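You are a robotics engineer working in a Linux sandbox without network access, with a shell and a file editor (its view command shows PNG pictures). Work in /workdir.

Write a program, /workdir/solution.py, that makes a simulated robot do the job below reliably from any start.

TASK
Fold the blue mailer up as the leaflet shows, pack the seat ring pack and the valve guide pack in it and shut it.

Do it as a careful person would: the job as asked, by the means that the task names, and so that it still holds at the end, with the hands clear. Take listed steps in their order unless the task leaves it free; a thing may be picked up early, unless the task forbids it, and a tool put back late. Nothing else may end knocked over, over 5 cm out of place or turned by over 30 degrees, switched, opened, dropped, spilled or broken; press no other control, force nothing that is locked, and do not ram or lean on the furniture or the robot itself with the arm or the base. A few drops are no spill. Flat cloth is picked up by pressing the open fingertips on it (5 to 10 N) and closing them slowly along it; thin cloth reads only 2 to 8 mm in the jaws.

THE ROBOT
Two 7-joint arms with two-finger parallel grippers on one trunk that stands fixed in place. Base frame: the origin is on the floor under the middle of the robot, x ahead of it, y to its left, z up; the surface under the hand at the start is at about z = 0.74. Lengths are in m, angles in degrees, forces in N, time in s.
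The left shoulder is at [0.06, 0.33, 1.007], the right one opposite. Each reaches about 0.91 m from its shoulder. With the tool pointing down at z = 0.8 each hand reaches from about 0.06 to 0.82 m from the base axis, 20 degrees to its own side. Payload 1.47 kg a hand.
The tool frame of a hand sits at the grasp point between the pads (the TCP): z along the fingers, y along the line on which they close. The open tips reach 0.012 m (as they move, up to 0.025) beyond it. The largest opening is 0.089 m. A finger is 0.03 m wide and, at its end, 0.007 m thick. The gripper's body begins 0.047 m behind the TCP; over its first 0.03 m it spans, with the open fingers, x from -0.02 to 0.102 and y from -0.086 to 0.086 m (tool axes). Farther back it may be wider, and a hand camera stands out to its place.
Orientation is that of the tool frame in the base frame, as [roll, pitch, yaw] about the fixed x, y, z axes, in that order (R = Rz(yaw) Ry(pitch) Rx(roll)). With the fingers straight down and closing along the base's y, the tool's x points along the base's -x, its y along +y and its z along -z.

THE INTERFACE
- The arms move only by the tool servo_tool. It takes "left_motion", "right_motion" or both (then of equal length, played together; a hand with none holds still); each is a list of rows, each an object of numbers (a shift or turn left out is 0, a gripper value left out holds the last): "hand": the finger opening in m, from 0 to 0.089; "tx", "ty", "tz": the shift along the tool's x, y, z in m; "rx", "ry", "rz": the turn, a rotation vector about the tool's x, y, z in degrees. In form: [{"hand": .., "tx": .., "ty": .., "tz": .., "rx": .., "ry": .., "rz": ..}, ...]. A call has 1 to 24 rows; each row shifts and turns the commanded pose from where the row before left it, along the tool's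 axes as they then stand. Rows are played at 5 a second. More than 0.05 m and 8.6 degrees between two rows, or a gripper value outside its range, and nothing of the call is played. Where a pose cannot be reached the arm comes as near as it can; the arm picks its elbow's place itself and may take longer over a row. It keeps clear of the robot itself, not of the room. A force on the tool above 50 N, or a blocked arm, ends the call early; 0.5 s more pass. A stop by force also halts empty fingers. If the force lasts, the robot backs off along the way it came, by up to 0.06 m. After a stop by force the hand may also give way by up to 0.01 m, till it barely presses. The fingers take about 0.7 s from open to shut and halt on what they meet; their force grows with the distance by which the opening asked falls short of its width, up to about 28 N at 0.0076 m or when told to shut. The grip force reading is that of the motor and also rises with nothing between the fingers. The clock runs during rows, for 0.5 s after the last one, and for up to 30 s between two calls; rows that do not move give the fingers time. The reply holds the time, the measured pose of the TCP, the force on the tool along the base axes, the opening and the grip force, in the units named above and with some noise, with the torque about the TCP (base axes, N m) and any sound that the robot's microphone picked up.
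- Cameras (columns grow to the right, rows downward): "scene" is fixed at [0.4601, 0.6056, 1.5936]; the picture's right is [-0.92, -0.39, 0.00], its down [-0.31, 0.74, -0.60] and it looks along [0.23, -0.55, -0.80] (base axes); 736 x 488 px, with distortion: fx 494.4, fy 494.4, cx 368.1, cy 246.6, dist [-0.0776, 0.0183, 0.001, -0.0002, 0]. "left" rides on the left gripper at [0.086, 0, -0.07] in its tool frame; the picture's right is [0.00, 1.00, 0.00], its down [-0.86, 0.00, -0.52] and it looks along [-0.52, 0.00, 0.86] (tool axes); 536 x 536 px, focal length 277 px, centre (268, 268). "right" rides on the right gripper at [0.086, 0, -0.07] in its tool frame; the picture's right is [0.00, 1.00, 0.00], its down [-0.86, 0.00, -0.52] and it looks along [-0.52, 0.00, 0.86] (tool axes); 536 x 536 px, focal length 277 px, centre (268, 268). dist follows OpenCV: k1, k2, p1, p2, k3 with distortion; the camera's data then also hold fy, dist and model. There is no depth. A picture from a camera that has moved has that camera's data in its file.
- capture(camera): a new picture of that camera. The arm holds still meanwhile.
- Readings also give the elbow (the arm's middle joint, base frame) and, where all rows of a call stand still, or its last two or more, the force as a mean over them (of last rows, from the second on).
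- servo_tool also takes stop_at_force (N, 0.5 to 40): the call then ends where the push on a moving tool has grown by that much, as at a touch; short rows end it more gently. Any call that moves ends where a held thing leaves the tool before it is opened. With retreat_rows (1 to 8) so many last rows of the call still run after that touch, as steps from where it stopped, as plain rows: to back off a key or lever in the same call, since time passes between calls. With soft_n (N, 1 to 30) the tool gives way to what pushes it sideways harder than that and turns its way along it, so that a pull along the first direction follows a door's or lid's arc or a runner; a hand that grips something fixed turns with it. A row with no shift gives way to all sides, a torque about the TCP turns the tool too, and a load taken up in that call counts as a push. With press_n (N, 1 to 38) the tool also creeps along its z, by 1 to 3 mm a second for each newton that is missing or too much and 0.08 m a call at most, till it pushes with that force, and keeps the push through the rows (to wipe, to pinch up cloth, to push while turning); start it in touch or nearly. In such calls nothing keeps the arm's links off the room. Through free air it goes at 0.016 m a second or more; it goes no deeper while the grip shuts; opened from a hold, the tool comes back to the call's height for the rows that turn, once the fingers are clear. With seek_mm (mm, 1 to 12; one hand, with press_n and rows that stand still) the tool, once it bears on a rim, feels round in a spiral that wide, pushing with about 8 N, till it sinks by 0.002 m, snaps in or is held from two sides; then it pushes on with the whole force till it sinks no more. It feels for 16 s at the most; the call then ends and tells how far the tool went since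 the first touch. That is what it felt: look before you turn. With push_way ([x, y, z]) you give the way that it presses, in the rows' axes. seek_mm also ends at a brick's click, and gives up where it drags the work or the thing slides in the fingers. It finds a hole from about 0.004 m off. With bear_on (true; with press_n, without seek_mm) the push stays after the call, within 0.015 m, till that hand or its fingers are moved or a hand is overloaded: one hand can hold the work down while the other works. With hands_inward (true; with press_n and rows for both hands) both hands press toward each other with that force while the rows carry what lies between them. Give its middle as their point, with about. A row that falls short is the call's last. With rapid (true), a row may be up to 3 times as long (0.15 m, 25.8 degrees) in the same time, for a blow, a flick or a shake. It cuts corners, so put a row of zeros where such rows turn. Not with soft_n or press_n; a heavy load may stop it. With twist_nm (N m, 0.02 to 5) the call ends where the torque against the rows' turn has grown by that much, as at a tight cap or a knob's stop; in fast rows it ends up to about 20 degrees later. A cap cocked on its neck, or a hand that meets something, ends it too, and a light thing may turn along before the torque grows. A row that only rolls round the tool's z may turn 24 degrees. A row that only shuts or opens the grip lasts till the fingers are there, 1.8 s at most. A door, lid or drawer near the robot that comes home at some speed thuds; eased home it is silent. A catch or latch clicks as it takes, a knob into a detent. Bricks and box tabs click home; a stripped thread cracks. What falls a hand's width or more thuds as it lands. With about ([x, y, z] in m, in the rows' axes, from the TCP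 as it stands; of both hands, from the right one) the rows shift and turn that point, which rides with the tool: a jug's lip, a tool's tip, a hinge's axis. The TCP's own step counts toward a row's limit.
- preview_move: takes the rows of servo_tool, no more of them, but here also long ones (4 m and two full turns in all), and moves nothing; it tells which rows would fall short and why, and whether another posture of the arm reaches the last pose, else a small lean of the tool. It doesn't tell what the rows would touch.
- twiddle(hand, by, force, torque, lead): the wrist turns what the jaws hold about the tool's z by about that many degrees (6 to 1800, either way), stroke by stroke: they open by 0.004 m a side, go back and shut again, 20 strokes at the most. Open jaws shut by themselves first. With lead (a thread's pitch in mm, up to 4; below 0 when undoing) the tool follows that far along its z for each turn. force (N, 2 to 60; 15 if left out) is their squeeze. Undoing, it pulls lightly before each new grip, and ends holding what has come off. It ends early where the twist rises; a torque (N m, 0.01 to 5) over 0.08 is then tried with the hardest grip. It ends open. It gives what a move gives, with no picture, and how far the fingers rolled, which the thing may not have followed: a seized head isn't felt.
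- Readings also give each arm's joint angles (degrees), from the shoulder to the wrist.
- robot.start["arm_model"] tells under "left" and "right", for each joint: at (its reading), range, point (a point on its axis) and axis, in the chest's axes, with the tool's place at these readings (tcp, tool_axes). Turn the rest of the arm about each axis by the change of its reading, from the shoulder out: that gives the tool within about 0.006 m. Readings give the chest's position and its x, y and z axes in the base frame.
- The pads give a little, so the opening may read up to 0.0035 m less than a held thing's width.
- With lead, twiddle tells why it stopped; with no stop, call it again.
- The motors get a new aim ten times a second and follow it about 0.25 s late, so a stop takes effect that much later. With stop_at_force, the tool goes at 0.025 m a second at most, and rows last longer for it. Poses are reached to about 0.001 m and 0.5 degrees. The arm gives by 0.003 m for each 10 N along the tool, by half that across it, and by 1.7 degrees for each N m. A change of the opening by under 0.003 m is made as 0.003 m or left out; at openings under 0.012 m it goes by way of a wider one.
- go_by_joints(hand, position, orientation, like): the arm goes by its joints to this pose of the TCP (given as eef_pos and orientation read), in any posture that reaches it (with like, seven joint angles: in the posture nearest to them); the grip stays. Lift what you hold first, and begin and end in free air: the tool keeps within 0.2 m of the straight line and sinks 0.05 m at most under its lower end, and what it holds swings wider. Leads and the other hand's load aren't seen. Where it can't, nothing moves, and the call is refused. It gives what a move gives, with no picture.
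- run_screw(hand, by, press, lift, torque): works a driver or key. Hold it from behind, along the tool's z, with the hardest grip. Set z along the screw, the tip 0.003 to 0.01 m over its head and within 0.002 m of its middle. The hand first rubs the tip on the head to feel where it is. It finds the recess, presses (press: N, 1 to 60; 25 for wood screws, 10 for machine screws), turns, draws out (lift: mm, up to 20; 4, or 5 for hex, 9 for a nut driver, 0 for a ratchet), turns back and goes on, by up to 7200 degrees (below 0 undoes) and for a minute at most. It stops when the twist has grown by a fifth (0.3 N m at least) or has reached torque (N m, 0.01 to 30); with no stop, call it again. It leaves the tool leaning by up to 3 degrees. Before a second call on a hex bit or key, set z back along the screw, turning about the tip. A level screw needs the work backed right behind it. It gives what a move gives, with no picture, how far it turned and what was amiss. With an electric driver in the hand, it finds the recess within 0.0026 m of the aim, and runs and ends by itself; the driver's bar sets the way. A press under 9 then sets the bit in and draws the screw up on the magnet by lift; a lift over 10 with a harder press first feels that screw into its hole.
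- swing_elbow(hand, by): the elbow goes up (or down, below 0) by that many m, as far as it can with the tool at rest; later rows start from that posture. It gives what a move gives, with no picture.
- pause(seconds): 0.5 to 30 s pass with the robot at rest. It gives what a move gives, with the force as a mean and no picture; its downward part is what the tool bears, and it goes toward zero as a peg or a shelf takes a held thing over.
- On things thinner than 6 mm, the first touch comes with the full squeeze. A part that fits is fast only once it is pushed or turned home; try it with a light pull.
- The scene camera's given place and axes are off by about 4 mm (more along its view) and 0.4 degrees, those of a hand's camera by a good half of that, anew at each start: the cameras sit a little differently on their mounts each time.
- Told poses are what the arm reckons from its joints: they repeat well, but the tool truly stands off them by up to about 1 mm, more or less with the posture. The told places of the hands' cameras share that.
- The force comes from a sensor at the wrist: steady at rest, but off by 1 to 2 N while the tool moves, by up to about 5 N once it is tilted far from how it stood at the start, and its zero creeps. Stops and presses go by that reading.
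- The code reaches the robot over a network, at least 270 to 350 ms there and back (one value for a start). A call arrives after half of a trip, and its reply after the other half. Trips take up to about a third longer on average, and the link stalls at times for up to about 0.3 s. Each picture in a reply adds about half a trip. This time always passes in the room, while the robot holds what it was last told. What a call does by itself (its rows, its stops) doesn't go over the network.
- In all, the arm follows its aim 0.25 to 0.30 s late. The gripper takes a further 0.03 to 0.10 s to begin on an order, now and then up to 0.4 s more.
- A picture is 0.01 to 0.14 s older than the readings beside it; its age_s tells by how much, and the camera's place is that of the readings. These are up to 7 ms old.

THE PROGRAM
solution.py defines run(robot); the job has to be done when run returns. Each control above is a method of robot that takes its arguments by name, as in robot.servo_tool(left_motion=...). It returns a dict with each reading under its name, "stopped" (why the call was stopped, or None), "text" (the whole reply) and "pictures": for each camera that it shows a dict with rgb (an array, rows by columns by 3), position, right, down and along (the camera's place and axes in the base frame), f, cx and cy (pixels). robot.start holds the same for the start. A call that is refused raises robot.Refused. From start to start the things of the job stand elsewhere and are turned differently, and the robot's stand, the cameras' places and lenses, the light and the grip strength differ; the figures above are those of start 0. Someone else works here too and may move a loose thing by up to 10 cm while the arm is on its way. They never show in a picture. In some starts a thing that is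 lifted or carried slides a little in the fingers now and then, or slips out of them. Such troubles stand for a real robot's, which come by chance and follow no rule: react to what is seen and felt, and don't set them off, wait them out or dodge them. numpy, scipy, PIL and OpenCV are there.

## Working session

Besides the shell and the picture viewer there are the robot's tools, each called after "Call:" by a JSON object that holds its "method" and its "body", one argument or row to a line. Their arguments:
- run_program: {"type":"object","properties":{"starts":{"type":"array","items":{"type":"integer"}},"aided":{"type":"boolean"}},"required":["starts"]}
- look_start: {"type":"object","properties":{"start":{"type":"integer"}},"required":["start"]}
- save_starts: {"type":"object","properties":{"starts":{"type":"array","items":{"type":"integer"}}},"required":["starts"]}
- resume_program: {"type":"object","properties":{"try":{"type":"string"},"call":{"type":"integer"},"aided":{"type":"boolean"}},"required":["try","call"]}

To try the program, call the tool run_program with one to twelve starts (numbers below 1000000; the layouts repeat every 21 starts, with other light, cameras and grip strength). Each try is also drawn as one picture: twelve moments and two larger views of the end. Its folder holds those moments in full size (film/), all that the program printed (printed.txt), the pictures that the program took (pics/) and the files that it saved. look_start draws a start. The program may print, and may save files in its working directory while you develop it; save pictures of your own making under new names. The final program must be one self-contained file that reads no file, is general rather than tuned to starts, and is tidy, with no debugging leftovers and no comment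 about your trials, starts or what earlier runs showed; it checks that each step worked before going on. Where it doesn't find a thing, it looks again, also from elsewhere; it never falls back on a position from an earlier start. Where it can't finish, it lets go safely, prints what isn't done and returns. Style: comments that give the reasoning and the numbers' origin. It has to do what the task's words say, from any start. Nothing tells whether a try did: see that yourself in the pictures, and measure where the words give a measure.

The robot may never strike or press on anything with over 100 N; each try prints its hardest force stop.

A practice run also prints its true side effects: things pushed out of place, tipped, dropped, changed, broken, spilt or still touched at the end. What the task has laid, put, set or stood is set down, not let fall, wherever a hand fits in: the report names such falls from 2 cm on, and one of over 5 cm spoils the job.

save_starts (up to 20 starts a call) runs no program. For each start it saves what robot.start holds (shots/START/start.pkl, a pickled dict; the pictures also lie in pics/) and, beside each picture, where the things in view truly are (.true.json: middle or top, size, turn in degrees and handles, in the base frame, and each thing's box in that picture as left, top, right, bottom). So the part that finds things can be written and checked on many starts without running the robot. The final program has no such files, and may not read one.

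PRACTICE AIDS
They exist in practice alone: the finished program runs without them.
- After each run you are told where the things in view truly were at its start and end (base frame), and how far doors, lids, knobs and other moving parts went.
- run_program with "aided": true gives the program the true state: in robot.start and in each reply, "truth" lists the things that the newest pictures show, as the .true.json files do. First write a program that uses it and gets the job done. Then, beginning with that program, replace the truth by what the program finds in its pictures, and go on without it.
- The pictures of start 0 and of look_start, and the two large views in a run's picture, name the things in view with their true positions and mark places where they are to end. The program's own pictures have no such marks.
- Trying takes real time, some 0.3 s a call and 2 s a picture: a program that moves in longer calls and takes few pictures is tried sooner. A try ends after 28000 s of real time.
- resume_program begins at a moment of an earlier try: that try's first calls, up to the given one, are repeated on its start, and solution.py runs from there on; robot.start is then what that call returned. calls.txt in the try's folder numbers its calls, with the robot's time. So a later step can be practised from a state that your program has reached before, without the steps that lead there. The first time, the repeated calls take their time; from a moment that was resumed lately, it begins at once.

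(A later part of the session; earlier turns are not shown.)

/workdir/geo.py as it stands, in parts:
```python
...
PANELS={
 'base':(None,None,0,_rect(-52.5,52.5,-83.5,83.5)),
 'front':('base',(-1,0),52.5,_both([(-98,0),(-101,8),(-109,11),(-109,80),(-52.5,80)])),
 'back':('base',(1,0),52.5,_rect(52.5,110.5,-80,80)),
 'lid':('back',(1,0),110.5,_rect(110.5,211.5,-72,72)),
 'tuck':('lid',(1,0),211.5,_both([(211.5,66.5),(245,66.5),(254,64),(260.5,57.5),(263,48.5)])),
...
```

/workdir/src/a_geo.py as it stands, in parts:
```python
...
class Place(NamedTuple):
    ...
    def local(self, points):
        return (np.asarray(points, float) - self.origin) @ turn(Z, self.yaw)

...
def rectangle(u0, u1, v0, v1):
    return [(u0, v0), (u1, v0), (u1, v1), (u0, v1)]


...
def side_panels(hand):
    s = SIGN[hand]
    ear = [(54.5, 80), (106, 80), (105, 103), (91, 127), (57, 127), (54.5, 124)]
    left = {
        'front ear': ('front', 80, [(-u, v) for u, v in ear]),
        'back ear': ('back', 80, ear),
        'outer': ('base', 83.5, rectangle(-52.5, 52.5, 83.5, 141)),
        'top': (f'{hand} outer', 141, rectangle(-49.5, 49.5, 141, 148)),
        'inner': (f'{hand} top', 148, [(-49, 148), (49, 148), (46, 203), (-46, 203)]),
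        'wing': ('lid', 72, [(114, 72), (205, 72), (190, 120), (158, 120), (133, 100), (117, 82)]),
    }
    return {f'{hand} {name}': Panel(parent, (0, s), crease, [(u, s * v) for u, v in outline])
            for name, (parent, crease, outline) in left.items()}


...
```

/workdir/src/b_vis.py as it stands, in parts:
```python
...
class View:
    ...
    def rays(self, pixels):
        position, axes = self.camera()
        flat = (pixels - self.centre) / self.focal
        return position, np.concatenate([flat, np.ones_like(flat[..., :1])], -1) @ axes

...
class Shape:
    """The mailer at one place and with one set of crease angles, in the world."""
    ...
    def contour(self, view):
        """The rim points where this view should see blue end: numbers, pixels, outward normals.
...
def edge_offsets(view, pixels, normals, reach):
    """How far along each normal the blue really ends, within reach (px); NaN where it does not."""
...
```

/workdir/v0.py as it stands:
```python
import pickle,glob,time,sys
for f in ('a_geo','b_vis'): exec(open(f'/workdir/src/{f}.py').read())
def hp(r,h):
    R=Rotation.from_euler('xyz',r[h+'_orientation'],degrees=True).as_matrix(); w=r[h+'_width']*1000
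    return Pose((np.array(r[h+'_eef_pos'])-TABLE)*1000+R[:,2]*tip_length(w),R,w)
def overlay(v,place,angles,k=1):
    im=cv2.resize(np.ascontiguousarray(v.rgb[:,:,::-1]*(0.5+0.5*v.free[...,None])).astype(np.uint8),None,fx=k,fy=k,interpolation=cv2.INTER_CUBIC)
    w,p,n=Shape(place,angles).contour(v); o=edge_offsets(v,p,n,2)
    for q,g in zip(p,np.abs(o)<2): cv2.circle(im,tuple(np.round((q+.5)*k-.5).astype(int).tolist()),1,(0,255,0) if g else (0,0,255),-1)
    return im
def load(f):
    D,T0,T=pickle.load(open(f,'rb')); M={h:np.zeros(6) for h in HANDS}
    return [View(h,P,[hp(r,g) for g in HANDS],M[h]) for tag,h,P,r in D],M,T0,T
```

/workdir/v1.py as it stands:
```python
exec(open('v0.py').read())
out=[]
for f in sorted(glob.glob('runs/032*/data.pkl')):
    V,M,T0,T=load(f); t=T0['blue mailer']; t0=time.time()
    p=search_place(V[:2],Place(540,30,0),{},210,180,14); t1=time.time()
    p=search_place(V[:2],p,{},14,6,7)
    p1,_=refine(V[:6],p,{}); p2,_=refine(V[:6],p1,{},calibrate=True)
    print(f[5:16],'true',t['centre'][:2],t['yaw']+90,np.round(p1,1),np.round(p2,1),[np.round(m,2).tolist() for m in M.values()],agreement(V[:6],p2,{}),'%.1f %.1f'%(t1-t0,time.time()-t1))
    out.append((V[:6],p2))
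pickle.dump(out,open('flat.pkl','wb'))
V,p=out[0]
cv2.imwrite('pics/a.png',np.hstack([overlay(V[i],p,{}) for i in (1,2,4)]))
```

View /workdir/pics/a.png

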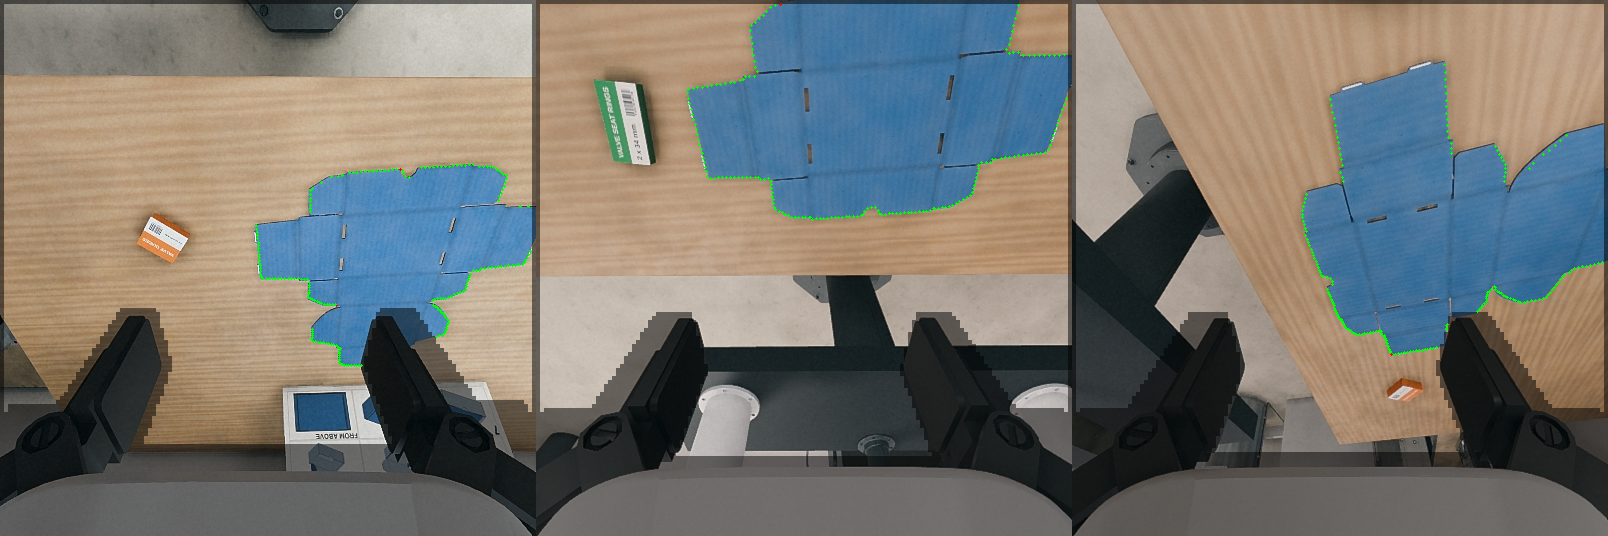

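```bash
cd /workdir; cat > v2.py <<'E'
exec(open('v0.py').read())
out=pickle.load(open('flat.pkl','rb'))
from collections import defaultdict
res=defaultdict(list)
names=list(PANELS)
for V,p in out:
    sh=Shape(p,{})
    for v in V:
        w,px,n=sh.contour(v); o=edge_offsets(v,px,n,5); ok=np.isfinite(o)
        w,px,n,o=w[ok],px[ok],n[ok],o[ok]
        c,r=v.rays(px+n*o[:,None]); z=RIM_POINT[w,2]; P=c+r*((z-c[2])/r[:,2])[:,None]; L=p.local(P)
        d=((L-RIM_POINT[w])*RIM_NORMAL[w]).sum(1)
        for i,di in zip(w,d): res[(names[RIM_PANEL[i]].replace('left ','').replace('right ',''),round(RIM_POINT[i,0]),abs(round(RIM_POINT[i,1])))].append(di)
last=None
for k in sorted(res):
    if k[0]!=last: print('\n'+k[0],end=': '); last=k[0]
    if len(res[k])>5: print('(%d,%d)%.1f'%(k[1],k[2],np.median(res[k])),end=' ')
E
python3 v2.py
```

```text
back: (108,80)-0.1 (110,78)-0.6 
back ear: (56,126)-1.8 (59,127)-0.6 (64,127)0.2 (69,127)0.2 (74,127)0.2 (79,127)0.2 (84,127)0.3 (89,127)0.2 (92,125)1.1 (94,121)1.2 (97,117)1.3 (99,113)1.2 (102,109)1.2 (104,105)1.1 (105,96)1.4 (105,101)1.3 (106,82)1.5 (106,87)1.5 (106,92)1.4 
front: (-109,13)-0.1 (-109,18)0.0 (-109,23)0.0 (-109,28)0.0 (-109,33)0.1 (-109,38)0.1 (-109,43)0.1 (-109,48)0.0 (-109,53)0.1 (-109,58)0.1 (-109,63)0.0 (-109,68)0.0 (-109,73)0.0 (-109,78)-0.0 (-107,10)-0.8 (-106,80)-0.0 (-103,9)-0.0 (-100,6)0.6 (-98,0)0.8 
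front ear: (-106,82)1.0 (-106,87)1.0 (-106,92)0.7 (-105,96)0.7 (-105,101)0.6 (-104,105)0.2 (-102,109)0.5 (-99,113)0.5 (-97,117)0.6 (-94,121)0.6 (-92,125)0.6 (-89,127)0.1 (-84,127)0.1 (-79,127)0.1 (-74,127)0.1 (-69,127)0.1 (-64,127)0.1 (-59,127)-0.1 (-56,126)-1.3 
inner: (-49,150)-0.1 (-49,156)-0.1 (-48,160)-0.3 (-48,166)-0.1 (-48,170)-0.1 (-48,176)-0.1 (-47,180)-0.0 (-47,186)-0.1 (-47,190)-0.0 (-46,196)-0.0 (-46,200)-0.5 (-43,203)-0.5 (-38,203)0.0 (-33,203)0.5 (-28,203)0.7 (-23,203)0.6 (-18,203)0.4 (-13,203)-0.0 (-8,203)-0.3 (-3,203)-0.2 (3,203)-0.2 (8,203)-0.1 (13,203)-0.1 (18,203)0.1 (23,203)0.9 (28,203)0.8 (33,203)0.8 (38,203)0.2 (43,203)-0.2 (46,196)0.6 (46,200)0.4 (47,180)0.4 (47,186)0.3 (47,190)0.5 (48,160)0.3 (48,166)0.4 (48,170)0.3 (48,176)0.5 (49,150)0.0 (49,156)0.2 
lid: (113,72)3.5 (209,72)-0.0 (212,70)0.0 
outer: (-52,129)0.7 (-52,134)0.5 (-52,139)0.1 (-50,141)-0.5 (50,141)-0.1 (52,129)1.1 (52,134)1.0 (52,139)0.8 
top: (-50,144)-0.5 (50,144)-0.1 
tuck: (214,66)0.8 (219,66)0.2 (223,66)0.4 (228,66)0.2 (233,66)0.4 (238,66)0.2 (243,66)0.1 (247,66)-0.1 (252,65)-0.3 (256,62)-0.8 (259,59)-0.7 (261,55)-0.3 (262,51)-0.1 (263,0)0.2 (263,5)0.1 (263,10)0.2 (263,15)0.2 (263,20)0.3 (263,26)0.2 (263,31)0.2 (263,36)0.3 (263,41)0.2 (263,46)0.0 
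wing: (116,80)0.6 (119,84)1.3 (122,87)2.4 (125,91)2.7 (128,95)2.8 (131,98)2.7 (135,102)2.7 (139,105)2.9 (143,108)2.6 (148,112)2.2 (152,115)1.7 (156,118)0.9 (161,120)0.0 (166,120)0.1 (171,120)0.1 (177,120)0.1 (182,120)0.2 (187,120)-0.9 (191,118)-1.8 (192,113)-1.3 (194,108)-1.2 (195,103)-1.1 (197,98)-0.9 (198,94)-0.5 (200,89)-0.3 (201,84)-0.1 (203,79)-0.1 (204,74)0.1 
```

```bash
cd /workdir; python3 - <<'E'
s=open('src/a_geo.py').read()
s=s.replace("ear = [(54.5, 80), (106, 80), (105, 103), (91, 127), (57, 127), (54.5, 124)]","ear = [(54.5, 80), (107, 80), (106, 103), (92, 127), (59, 127), (54.5, 122)]")
s=s.replace("rectangle(-52.5, 52.5, 83.5, 141)","rectangle(-53, 53, 83.5, 141)")
s=s.replace("[(114, 72), (205, 72), (190, 120), (158, 120), (133, 100), (117, 82)]),","[(112, 72), (205, 72), (187.5, 120), (158, 120), (141, 110),\n                             (123, 93), (116, 82)]),")
open('src/a_geo.py','w').write(s)
E
python3 v1.py; cat lay.py; python3 lay.py; ls shots/0 shots/0/pics; cat shots/0/pics/000_scene.true.json | head -c 2500
```

```text
032_start0/ true [0.588, 0.089] 4.0 [587.8  89.6   3.8] [587.8  89.    3.5] [[-0.54, -2.7, -4.71, 0.05, 0.13, -0.57], [4.05, -1.81, -1.39, 0.18, -0.07, 0.03]] (np.int64(1054), np.int64(1066)) 2.1 1.0
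032_start1/ true [0.628, 0.103] 265.0 [627.8 104.6 -94.9] [625.6 103.7 -94.9] [[-1.1, -1.19, 1.12, 0.17, 0.2, 0.07], [-0.79, -0.69, 5.88, 0.17, -0.43, 0.3]] (np.int64(1016), np.int64(1023)) 1.6 0.9
032_start14 true [0.44, 0.065] 31.0 [439.8  64.6  31.6] [439.9  64.3  31.5] [[-1.44, 2.93, 0.82, 0.04, -0.06, 0.15], [-0.99, -0.56, 3.6, 0.28, -0.09, 0.04]] (np.int64(1361), np.int64(1377)) 2.2 1.1
032_start19 true [0.619, 0.129] 18.0 [616.4 129.4  18.2] [617.4 129.2  18.1] [[2.5, 1.81, 0.64, 0.07, 0.08, -0.31], [4.1, -0.54, 3.62, 0.41, 0.11, -0.38]] (np.int64(921), np.int64(925)) 1.8 0.9
032_start8/ true [0.534, -0.029] 109.0 [534.3 -30.7 109.1] [534.4 -28.8 109.1] [[-0.79, -0.24, -2.87, -0.17, 0.35, 0.05], [-1.64, 0.32, -1.85, 0.07, -0.23, -0.03]] (np.int64(1254), np.int64(1261)) 2.1 1.1
import json,glob,numpy as np
for s in range(20):
    T={}
    for f in glob.glob(f'shots/{s}/pics/*.true.json'):
        d=json.load(open(f)); 
        for t in (d if isinstance(d,list) else d.get('things',d.get('truth',[]))): T[t['name']]=t
    def g(n):
        t=T.get(n); 
        return '%6.3f %6.3f %5.0f'%(*t['centre'][:2],t['yaw']) if t else ' '*19
    oth=[n for n in T if 'mailer' not in n and 'pack' not in n]
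    print(s,g('blue mailer'),'|',g('seat ring pack'),'|',g('valve guide pack'),'|',[(n,np.round(T[n].get('centre',T[n].get('top')),2).tolist(),T[n].get('yaw')) for n in oth])
0  0.588  0.089   -86 |  0.588  0.367    -5 |  0.574 -0.251  -126 | []
1  0.628  0.103   175 |  0.598  0.402   154 |  0.610 -0.218   135 | []
2  0.537 -0.014  -121 |  0.609  0.274   -83 |  0.591 -0.291  -166 | []
3  0.578  0.183  -120 |  0.569  0.422  -152 |  0.559 -0.172   140 | []
4  0.573  0.007   -64 |  0.566  0.300   155 |  0.576 -0.297  -145 | []
5  0.487  0.059   -76 |  0.549  0.328   125 |  0.566 -0.239  -136 | []
6  0.598  0.060  -145 |  0.590  0.333    32 |  0.596 -0.251    13 | []
7  0.541  0.053   -70 |  0.558  0.325   -87 |  0.490 -0.277    11 | []
8  0.534 -0.029    19 |  0.522  0.375   -79 |  0.515 -0.260   -85 | []
9  0.552  0.039   -71 |  0.670  0.307   -76 |  0.594 -0.258    38 | []
10  0.536 -0.079   -83 |  0.518  0.280  -133 |  0.516 -0.324  -141 | []
11  0.557 -0.120   -60 |  0.600  0.276   117 |  0.608 -0.404    81 | []
12  0.498 -0.029   -70 |  0.545  0.272    92 |  0.592 -0.339   136 | []
13  0.453 -0.072  -106 |  0.542  0.298    38 |  0.516 -0.335   -24 | []
14  0.440  0.065   -59 |  0.495  0.361    54 |  0.526 -0.215     1 | []
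15  0.524  0.014   -80 |  0.603  0.374   -40 |  0.610 -0.277  -108 | []
16  0.577 -0.025  -123 |  0.616  0.241   -98 |  0.640 -0.357  -151 | []
17  0.521 -0.019   -41 |  0.599  0.285  -161 |  0.567 -0.284   137 | []
18  0.493 -0.064   -67 |  0.542  0.222  -178 |  0.546 -0.328  -164 | []
19  0.619  0.129   -72 |  0.660  0.369    36 |  0.629 -0.207   132 | []
shots/0:
pics
start.pkl

shots/0/pics:
000_left.json
000_left.png
000_left.true.json
000_right.json
000_right.png
000_right.true.json
000_scene.json
000_scene.png
000_scene.true.json
{"time_s": 0.0, "things": [{"name": "blue mailer", "centre": [0.588, 0.089, 0.741], "size": [0.166, 0.105, 0.003], "yaw": -86.0, "tilt": 0, "foot_top_z": [0.74, 0.743], "box": [367, 255, 441, 337]}, {"name": "seat ring pack", "centre": [0.588, 0.367, 0.748], "size": [0.08, 0.042, 0.016], "yaw": -5.0, "tilt": 0, "foot_top_z": [0.74, 0.756], "box": [322, 397, 375, 443]}, {"name": "blue mailer inside", "top": [0.592, 0.089, 0.743], "size": [0.122, 0.078], "yaw": -86.0}, {"name": "valve guide pack", "centre": [0.574, -0.251, 0.748], "size": [0.056, 0.05, 0.017], "yaw": -126.0, "tilt": 0, "foot_top_z": [0.74, 0.757], "box": [444, 170, 476, 196]}, {"name": "blue mailer right front ear", "centre": [0.515, -0.02, 0.741], "handles": [[0.52, -0.037, 0.741]], "moves": "turns", "axis": [-1.0, -0.07, 0.0], "pivot": [0.511, 0.003, 0.741], "now": -0.0, "shut_open": [90.0, 0.0], "box": [443, 253, 468, 277]}, {"name": "blue mailer right inner wall", "centre": [0.6, -0.088, 0.741], "handles": [[0.601, -0.108, 0.741]], "moves": "turns", "axis": [-1.0, -0.07, 0.0], "pivot": [0.598, -0.059, 0.741], "now": 0.0, "shut_open": [90.0, 0.0], "box": [403, 215, 451, 245]}, {"name": "blue mailer right wall top", "centre": [0.598, -0.056, 0.741], "moves": "turns", "axis":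 [-1.0, -0.07, 0.0], "pivot": [0.597, -0.052, 0.741], "now": 0.0, "shut_open": [90.0, 0.0], "box": [402, 234, 447, 247]}, {"name": "blue mailer right outer wall", "centre": [0.595, -0.024, 0.741], "moves": "turns", "axis": [-1.0, -0.07, 0.0], "pivot": [0.593, 0.005, 0.741], "now": -0.0, "shut_open": [90.0, 0.0], "box": [393, 234, 448, 268]}, {"name": "blue mailer front wall", "centre": [0.507, 0.083, 0.741], "moves": "turns", "axis": [-0.07, 1.0, 0.0], "pivot": [0.535, 0.085, 0.741], "now": 0.0, "shut_open": [90.0, 0.0], "box": [420, 270, 468, 344]}, {"name": "blue mailer left front ear", "centre": [0.501, 0.186, 0.741], "handles": [[0.504, 0.203, 0.741]], "moves": "turns", "axis": [1.0, 0.07, 0.0], "pivot": [0.5, 0.163, 0.741], "now": -0.0, "shut_open": [90.0, 0.0], "box": [416, 336, 448, 364]}, {"name": "blue mailer right back ear", "centre": [0.675, -0.009, 0.741], "handles": [[0.672, -0.026, 0.741]], "moves": "turns", "axis": [-1.0, -0.07, 0.0], "pivot": [0.675, 0.014, 0.741], "now": 0.0, "shut_open": [90.0, 0.0], "box": [368, 234, 398, 256]}, {"name": "blue mailer left wall top", "centre": [0.578, 0.233, 0.741], "moves": "turns", "axis": [1.0, 0.07, 0.0], "pivot": [0.578, 0.229, 0.741], "now": 0.0, "shut_open": [90
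```

```bash
cd /workdir; for r in 016 017 018; do echo == $r; grep -v '^snap' runs/${r}_start0/log.txt | cut -c1-170 | head -42; done
```

```text
== 016
frame [0.462, 0.074, 0.741] -83.0
   sync left [-2.8223, 1.3108, -8.088] 0.7283
hold t=93 L [24.9, 54.7, 4.1] [-5.5, 4.9, 20.4] R [-47.9, -47.0, 75.7] [0.0, 1.9, -1.1] base=[12, 1, 1]/-81/0 LBE=1 FW=40 LDW=1
back [-94.0, -49.9, 13.8] [0.6, 1.4, 0.3] [-5.3, 4.6, 20.2] base=[12, 1, 1]/-81/0 FW=10 LBE=1 LDW=1
to 100 [-46.8, -50.8, 45.1] [-0.4, 1.8, -1.2] [-5.1, 4.4, 19.9] base=[12, 1, 1]/-81/0 LBE=1 FW=24 LDW=1
  back [-93.8, -50.1, 13.5] [1.2, 2.1, 0.4] [-4.8, 4.0, 19.8] base=[12, 1, 1]/-81/0 FW=9 LBE=1 LDW=1
to 100 [-46.5, -50.4, 44.8] [0.0, 1.7, -1.1] [-4.3, 3.7, 19.5] base=[12, 1, 1]/-81/0 LBE=1 FW=23 LDW=1
  back [-93.5, -49.6, 14.0] [0.6, 2.3, 0.1] [-4.2, 3.2, 19.5] base=[12, 1, 1]/-81/0 FW=9 LBE=1 LDW=1
to 100 [-46.3, -50.5, 45.0] [0.2, 1.8, -0.8] [-3.8, 3.2, 19.2] base=[12, 0, 1]/-81/0 LBE=1 FW=22 LDW=1
  dwelt [-46.6, -50.6, 45.2] [0.2, 1.8, -0.8] [-2.9, 2.4, 18.5] base=[13, -1, 1]/-81/0 LBE=1 FW=22 LDW=1
  back [-93.3, -49.7, 13.9] [1.1, 2.0, -0.1] [-2.8, 2.2, 18.4] base=[13, -1, 1]/-81/0 FW=9 LBE=1 LDW=1
to 120 [-31.9, -50.4, 41.0] [0.3, 1.7, -1.0] [-2.6, 1.9, 18.5] base=[13, -1, 1]/-81/0 LBE=1 FW=21 LDW=1
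  back [-94.0, -50.4, 13.8] [0.3, 1.6, -0.1] [-2.6, 1.9, 18.4] base=[13, -1, 1]/-81/0 FW=10 LBE=1 LDW=1
to 140 [-19.2, -50.1, 32.0] [0.5, 1.9, -1.0] [-2.5, 1.8, 17.9] base=[13, -1, 1]/-81/0 LBE=1 FW=21
  back [-93.9, -49.8, 13.4] [0.2, 2.3, -0.2] [-2.2, 2.0, 18.2] base=[13, -1, 1]/-81/0 FW=10 LBE=1 LDW=1
to 155 [-12.4, -50.3, 23.0] [0.1, 1.8, -0.9] [-2.1, 1.7, 18.0] base=[13, -1, 1]/-81/0 LBE=1 FW=21
  back [-93.8, -50.1, 13.2] [0.5, 2.4, -0.4] [-1.7, 1.5, 17.9] base=[13, -1, 1]/-81/0 FW=9 LBE=1 LDW=1
to 170 [-8.0, -50.7, 12.2] [0.5, 2.3, -0.8] [-1.8, 1.3, 17.8] base=[13, -1, 1]/-81/0 LBE=1 FW=21
  back [-93.9, -49.5, 13.9] [0.2, 1.5, -0.1] [-1.5, 1.3, 17.8] base=[13, -1, 1]/-81/0 FW=10 LBE=1 LDW=1
to 170 [-8.5, -50.0, 11.9] [0.5, 1.9, -0.8] [-1.2, 1.0, 17.5] base=[14, -1, 1]/-81/0 LBE=1 FW=31
  dwelt [-8.4, -50.0, 12.0] [0.3, 1.9, -0.9] [-1.0, 1.0, 17.6] base=[14, -1, 1]/-81/0 LBE=1 FW=31
  back [-93.7, -50.1, 13.6] [0.6, 2.4, -0.4] [-0.9, 0.9, 17.4] base=[14, -1, 1]/-81/0 FW=10 LBE=1 LDW=1
  30s [-93.6, -50.2, 13.6] [0.5, 2.2, -0.4] [-0.6, 0.7, 17.3] base=[14, -1, 1]/-81/0 FW=10 LBE=1 LDW=1
== 017
frame [0.462, 0.074, 0.741] -83.0
back [-94.7, -49.8, 9.0] [-0.1, 1.7, -1.0] [0.4, 0.6, 18.3] base=[0, 0, 1]/-83/0 FW=40 LBE=1 LDW=1
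   sync left [-3.0223, 1.1108, -8.188] 0.6785
frame [0.46, 0.075, 0.742] -83.0
hold t=96 L [25.5, 54.7, 4.2] [-5.2, 5.0, 20.6] R [-59.8, -51.2, 42.4] [0.1, 2.2, -1.1] base=[1, -1, 1]/-83/0 FW=40 LBE=1 LDW=1
frame [0.461, 0.074, 0.741] -83.0
to 100 [-47.6, -50.6, 45.0] [-3.1, -0.0, -0.9] [-3.5, 3.0, 19.3] base=[3, -1, 1]/-82/0 LBE=1 FW=94 LDW=1
  back [-93.6, -50.4, 13.0] [0.0, 1.8, -1.3] [-3.2, 2.8, 19.2] base=[3, -1, 1]/-82/0 FW=48 LBE=1 LDW=1
frame [0.464, 0.073, 0.741] -82.0
to 100 [-47.7, -51.3, 44.7] [-3.0, 1.3, -1.6] [-2.1, 1.9, 18.4] base=[1, 0, 1]/-81/0 LBE=1 FW=96 LDW=1
  back [-93.7, -50.5, 13.3] [0.3, 1.8, -0.8] [-1.6, 1.7, 18.1] base=[1, 0, 1]/-81/0 FW=52 LBE=1
frame [0.465, 0.073, 0.741] -81.0
to 100 [-47.9, -51.0, 44.7] [-2.9, 1.6, -2.0] [-1.4, 1.0, 17.8] base=[1, 0, 1]/-80/0 LBE=1 FW=96
  dwelt [-47.5, -51.2, 44.8] [-2.3, 0.5, -1.4] [-0.6, 1.0, 17.5] base=[2, 0, 1]/-80/0 LBE=1 FW=96
  back [-93.9, -50.2, 13.1] [0.4, 1.8, -1.2] [-0.4, 0.9, 17.7] base=[2, 0, 1]/-80/0 FW=56 LBE=1
frame [0.467, 0.073, 0.741] -80.0
to 120 [-33.2, -50.8, 40.5] [-3.1, 0.9, -0.8] [-0.2, 0.6, 17.3] base=[1, -1, 1]/-80/0 LBE=1 FW=117
  back [-94.1, -50.5, 13.3] [0.3, 1.9, -0.7] [0.0, 0.6, 17.3] base=[1, -1, 1]/-80/0 FW=63 LBE=1
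frame [0.468, 0.072, 0.741] -80.0
to 140 [-21.2, -50.4, 32.4] [-4.2, 1.0, 2.1] [0.2, 0.5, 17.1] base=[0, 0, 1]/-79/0 LFE=-3 LBE=1 FW=136 RFE=-3
  back [-94.1, -50.1, 13.1] [0.3, 2.0, -0.7] [0.4, 0.6, 17.4] base=[0, 0, 1]/-79/0 FW=72 RFE=-1 LBE=1 LFE=-1
frame [0.468, 0.072, 0.741] -79.0
   ! stops so far: 1, the hardest at 50 N | stopped in row 16 (left hand): the force on the tool passed its limit at 50 N (the readings are from after the stop); the comm
to 155 [-17.8, -49.2, 29.2] [-0.9, 2.4, 1.5] [-1.7, 2.6, 5.1] base=[6, 0, 1]/-77/0 LBE=1 FW=132
   ! stops so far: 1, the hardest at 50 N
  back [-95.2, -50.9, 12.2] [0.6, 1.9, -1.0] [-0.7, 0.3, 2.7] base=[6, 0, 1]/-77/0 FW=75 LBE=1
frame [0.474, 0.073, 0.741] -77.0
   ! stops so far: 1, the hardest at 50 N
to 170 [-9.8, -50.1, 12.7] [-1.9, 2.5, 4.1] [-0.5, 2.3, 3.5] base=[18, -3, 1]/-69/0 LFE=-4 FW=136 RFE=-4 LBE=1
   ! stops so far: 1, the hardest at 50 N
  back [-95.4, -50.5, 12.8] [0.4, 1.9, -0.8] [-0.1, 1.6, 3.1] base=[18, -3, 1]/-69/0 FW=78 LBE=1 LFE=-1 RFE=-1
frame [0.492, 0.074, 0.741] -69.0
   ! stops so far: 1, the hardest at 50 N
to 170 [-11.3, -49.1, 12.5] [-3.5, 1.8, 5.2] [0.9, 0.8, 3.2] base=[13, -3, 1]/-62/0 LFE=-6 FW=138 RFE=-6 LBE=1
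  dwelt [-11.0, -49.3, 12.5] [-2.8, 1.8, 5.1] [1.1, 0.4, 3.0] base=[13, -3, 1]/-62/0 LFE=-6 FW=138 RFE=-6 LBE=1
   ! stops so far: 1, the hardest at 50 N
  back [-95.0, -50.8, 12.7] [0.4, 2.0, -0.7] [0.9, 0.6, 3.1] base=[13, -3, 1]/-62/0 FW=82 LFE=-1 RFE=-1 LBE=1
  30s [-95.0, -50.8, 12.8] [0.4, 2.0, -0.4] [0.7, 0.7, 3.2] base=[13, -3, 1]/-62/0 FW=82 LFE=-1 RFE=-1 LBE=1
== 018
drag 0 [-135.0, -31.0] -4.0
hop left [15.0, 15.0, -1.0, 106.0, 0.0, 58.0, 14.0] margin 51 dq 1 4.1s
hop right [27.0, 31.0, 4.0, 83.0, -2.0, 66.0, 31.0] margin 67 dq 0 4.6s
press t=16 L [0.3, 112.2, 3.2] [-2.4, 0.7, 6.1] R [0.7, -112.1, 3.1] [-1.9, -0.9, 4.7] base=[0, 0, 1]/-86/0
end t=21 L [-77.7, 99.4, 3.5] [2.7, 0.8, 5.9] R [-87.7, -125.5, 3.1] [3.0, -0.5, 6.0] base=[-64, -11, 1]/-87/0
drag 1 [-71.0, -15.0] -3.0
press t=25 L [1.0, 113.0, 3.1] [-1.1, 1.4, 6.0] R [0.5, -112.0, 3.1] [-1.4, -0.7, 4.9] base=[0, 0, 1]/-87/0
end t=30 L [-73.3, 99.9, 3.2] [2.6, 1.4, 6.8] R [-87.3, -125.6, 3.0] [3.5, -0.7, 6.5] base=[-61, -10, 1]/-89/0
   sync left [1.7936, 0.9357, 0.6434] 0.1414
drag 2 [-11.0, -1.0] -1.0
press t=34 L [-0.3, 112.0, 3.0] [-2.6, 1.2, 7.5] R [0.1, -112.6, 3.1] [-2.0, -1.5, 6.4] base=[0, 0, 1]/-89/0
end t=37 L [-8.7, 110.9, 3.1] [2.3, 1.4, 7.1] R [-13.7, -113.4, 3.3] [2.2, -0.7, 5.1] base=[-9, -1, 1]/-89/0
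drag 3 [-2.0, 0.0] -1.0
hop left [15.0, 22.0, -4.0, 107.0, 37.0, 64.0, -11.0] margin 73 dq 1 1.9s
hop right [44.0, -9.0, 26.0, 148.0, -65.0, 42.0, 30.0] margin 33 dq 3 2.3s
hold t=50 L [90.8, 43.7, 5.8] [-3.2, 2.0, 14.5] R [-85.3, -45.1, 2.0] [-1.1, 1.7, -1.5] base=[2, -1, 2]/-89/1
42 t=55 L [91.7, 43.7, 7.0] [-3.0, 1.2, 16.0] R [-48.0, -44.9, 112.4] [-0.4, 1.9, -2.5] base=[15, -1, 41]/-89/38 FW=5 BW=31 D=7
90 t=59 L [91.9, 43.6, 6.5] [-2.3, 1.0, 15.0] R [63.4, -45.5, 162.3] [-1.2, 2.1, -1.7] base=[54, -1, 58]/-88/87 FW=4 BW=83 D=4
42 t=64 L [91.6, 43.5, 6.1] [-1.8, 0.7, 14.1] R [-47.6, -44.8, 111.9] [-0.1, 1.8, -1.1] base=[16, -1, 36]/-88/41 FW=1 BW=40 D=1
off t=67 L [39.3, 110.0, 100.7] [-0.3, 0.0, -0.1] R [-47.5, -44.8, 112.0] [-0.1, 2.0, -1.4] base=[16, -1, 37]/-88/41 FW=1 BW=41
0 t=71 L [39.6, 109.9, 100.8] [-0.1, 0.1, 0.3] R [-85.4, -44.8, 11.1] [0.0, 1.9, -0.8] base=[3, -2, 4]/-88/3 FW=1 BW=37
```

```bash
cd /workdir; grep -h -i "heard" runs/0[2-3]*/log.txt | cut -c1-250 | sort | uniq -c | head; grep -h -A1 "^gripped\|^tuck held\|^grip \|^pinch" runs/0[2-3]*/log.txt | grep -v '^--' | cut -c1-140 | head -40; grep -h "   !" runs/0[1-3]*/log.txt | cut -c1-420 | sort | uniq | grep -v "heard" | awk '{k=substr($0,1,75); if(!(k in s)){s[k]=1; print}}' | head -12; python3 - <<'E'
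import pickle
D,T0,T=pickle.load(open('runs/032_start0/data.pkl','rb')); print(D[3][3].keys()); print({k:v for k,v in D[3][2].items() if k!='rgb'})
s=pickle.load(open('shots/0/start.pkl','rb')); print(s.keys()); print(s['chest position'] if 'chest position' in s else None)
E
```

```text
      3    ! heard: click, click
gripped t=159 L [-1.4, 163.3, 143.7] [0.0, 0.3, -0.4] R [-53.7, -35.4, 36.5] [0.3, -2.4, 10.7] base=[-19, 52, 2]/-124/0 RBE=-16 RDW=1 BW=131
0.0128
pinch t=231 L [4.2, 79.6, 24.0] [0.3, 0.0, -0.8] R [-50.7, -32.3, 42.1] [-2.6, -2.3, 13.9] base=[-141, 11, 2]/-52/0 RBE=38 RDW=73 RWT=1 BW=9
0.0
gripped t=160 L [-1.3, 163.3, 143.7] [0.1, 0.5, -0.6] R [-57.1, -34.2, 30.9] [-1.3, -0.1, 0.2] base=[0, 0, 2]/-89/0 FW=81 BW=82 RBE=-1 D=1 R
0.0029
pinch t=238 L [4.5, 77.3, 28.6] [-1.8, -0.2, 10.2] R [-53.6, -34.3, 31.6] [-0.7, 0.4, -1.0] base=[0, 0, 2]/-90/0 LWT=53 LIW=118 LOW=90 LFE=9
0.0157
pinch t=251 L [3.8, 80.2, 23.9] [0.5, 1.3, 2.3] R [-53.6, -34.4, 31.6] [-1.5, -1.5, 0.1] base=[0, -1, 2]/-90/0 LIW=117 LOW=90 LWT=63 LFE=90 
0.0092
pinch t=251 L [5.1, 80.8, 23.9] [-1.5, 1.2, 8.0] R [-53.5, -34.0, 31.6] [-0.7, 1.0, -0.7] base=[0, 0, 2]/-90/0 LIW=107 LWT=73 LOW=90 LFE=90 
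0.0092
pinch t=248 L [5.1, 79.9, 23.4] [-0.7, 1.5, 6.4] base=[0, -1, 2]/-90/0 LIW=120 LOW=90 LWT=60 LFE=90 LBE=90 FW=88 LDW=1 BW=80 RWT=1
0.0092
gripped t=277 L [-56.4, 34.9, 31.4] [0.4, 0.6, -0.2] R [-57.5, -95.7, 155.0] [-1.7, 0.3, 0.5] base=[0, 0, 2]/-90/0 LFE=90 FW=80 LIW=68 LOW=4
0.0029
pinch t=351 R [4.9, -80.0, 32.6] [-4.9, -3.8, 19.7] base=[0, 0, 2]/-90/0 RWT=53 RIW=124 ROW=90 RFE=90 LFE=90 RBE=90 FW=88 LIW=68 LOW=41 LWT=
0.0104
pinch t=269 L [5.1, 80.2, 22.7] [0.3, 1.0, 4.2] base=[0, 0, 2]/-90/0 LIW=107 LOW=90 LWT=73 LFE=90 LBE=90 FW=88 LDW=1 BW=83 RWT=1
0.0092
gripped t=298 L [-57.0, 35.2, 31.3] [-0.4, 0.4, -0.7] R [-56.1, -94.4, 155.2] [-1.3, 0.0, 0.3] base=[-1, 0, 9]/-90/7 LFE=89 FW=88 LWT=81 LIW
0.0029
pinch t=391 R [4.4, -76.2, 29.3] [-2.2, 3.1, 16.2] base=[-1, 0, 1]/-90/0 RWT=87 RIW=79 ROW=89 RFE=89 RBE=89 LFE=89 FW=88 LWT=81 LIW=98 LOW=9
0.0193
pinch t=386 R [4.2, -80.8, 27.1] [1.7, 3.5, 1.4] base=[-2, 0, 3]/-90/1 RWT=70 RIW=110 ROW=90 RFE=90 RBE=90 LFE=89 FW=89 LWT=81 LIW=98 LOW=90
0.0092
grip t=414 L [39.7, 308.8, 5.7] [0.2, -0.4, 0.2] base=[0, 0, 1]/-90/0 RDW=1 RWT=81 LBE=90 ROW=90 LOW=90 LDW=1 RIW=98 RBE=90 LWT=81 LIW=98 BW
0.0419 16.8
grip t=414 L [41.1, 308.2, 6.3] [0.2, -0.2, 0.6] base=[0, 0, 1]/-90/0 RDW=1 RWT=81 LOW=90 ROW=90 LDW=1 RIW=98 RBE=90 RFE=90 LWT=81 LIW=98 LF
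0.0419 16.9
grip t=461 R [26.7, -311.1, 5.4] [0.3, 0.8, -0.1] base=[0, 0, 1]/-90/0 ROW=90 RWT=81 RDW=1 RIW=98 LDW=1 LWT=81 BW=89 LFE=90 FW=89 LOW=90
0.05 16.7
tuck held t=504 R [56.7, -42.0, 191.0] [-3.7, 0.4, 0.5] base=[0, 0, 1]/-90/0 LWT=81 LOW=90 LIW=98 LDW=1 RDW=1 BW=89 FW=89 RWT=81 RBE=90 RIW=
0.0029 [10, 28, 5, 102, 76, 63, 58]
tuck held t=556 L [28.4, 41.7, 173.4] [0.5, 1.5, -1.0] base=[0, 0, 1]/-90/0 TF=66 LDW=89 LWT=81 RDW=1 LIW=98 RWT=81 LOW=90 BW=90 ROW=90 FW=9
0.0029 [-4, 17, 6, 131, 105, 68, -36]
   ! left hand out of reach, approached as far as the arm can: row 1 (row 1: the arm would meet the other arm; short by 0.017 m and 5.0 degrees)
   ! left hand out of reach, approached as far as the arm can: row 4 (row 4: joint 1 at its end (1 is at the shoulder); short by 0.008 m and 2.0 degrees)
   ! left hand out of reach, approached as far as the arm can: row 6 (row 6: the arm would meet the other arm; short by 0.012 m and 7.0 degrees)
   ! right hand out of reach, approached as far as the arm can: row 5 (row 5: the arm would meet the other arm; short by 0.011 m and 0.0 degrees)
   ! stopped in row 6 (left hand): the held thing left the tool; the commanded pose is now the measured one
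   ! stops so far: 1, the hardest at 50 N
   ! stops so far: 1, the hardest at 50 N | stopped in row 16 (left hand): the force on the tool passed its limit at 50 N (the readings are from after the stop); the commanded pose is now the measured one
   ! stops so far: 2
   ! the left wrist leant on something, up to 5 N
   ! the left wrist leant on something, up to 7 N
   ! the left wrist leant on something, up to 8 N
   ! the right forearm leant on something, up to 18 N | stops so far: 1 | stopped in row 21 (right hand): the arm was blocked (forearm on something outside); the commanded pose is now the measured one
dict_keys(['stopped', 'text', 't', 'left_eef_pos', 'left_orientation', 'left_ft_force', 'left_ft_torque', 'left_width', 'left_gripper_force', 'left_joint angles', 'left_elbow', 'right_eef_pos', 'right_orientation', 'right_ft_force', 'right_ft_torque', 'right_width', 'right_gripper_force', 'right_joint angles', 'right_elbow', 'chest position', 'chest axes'])
{'position': array([ 0.6063, -0.1707,  1.0918]), 'right': array([ 1.0e-04, -1.0e+00, -2.3e-03]), 'down': array([-0.8558, -0.0014,  0.5173]), 'along': array([-0.5173,  0.0019, -0.8558]), 'f': 277.4, 'cx': 268.0, 'cy': 268.0, 'age_s': 0.047}
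dict_keys(['stopped', 'text', 't', 'left_eef_pos', 'left_orientation', 'left_ft_force', 'left_ft_torque', 'left_width', 'left_gripper_force', 'left_joint angles', 'left_elbow', 'right_eef_pos', 'right_orientation', 'right_ft_force', 'right_ft_torque', 'right_width', 'right_gripper_force', 'right_joint angles', 'right_elbow', 'chest position', 'chest axes', 'pictures', 'arm_model'])
[-0.0001, 0.0001, 1.0072]
```

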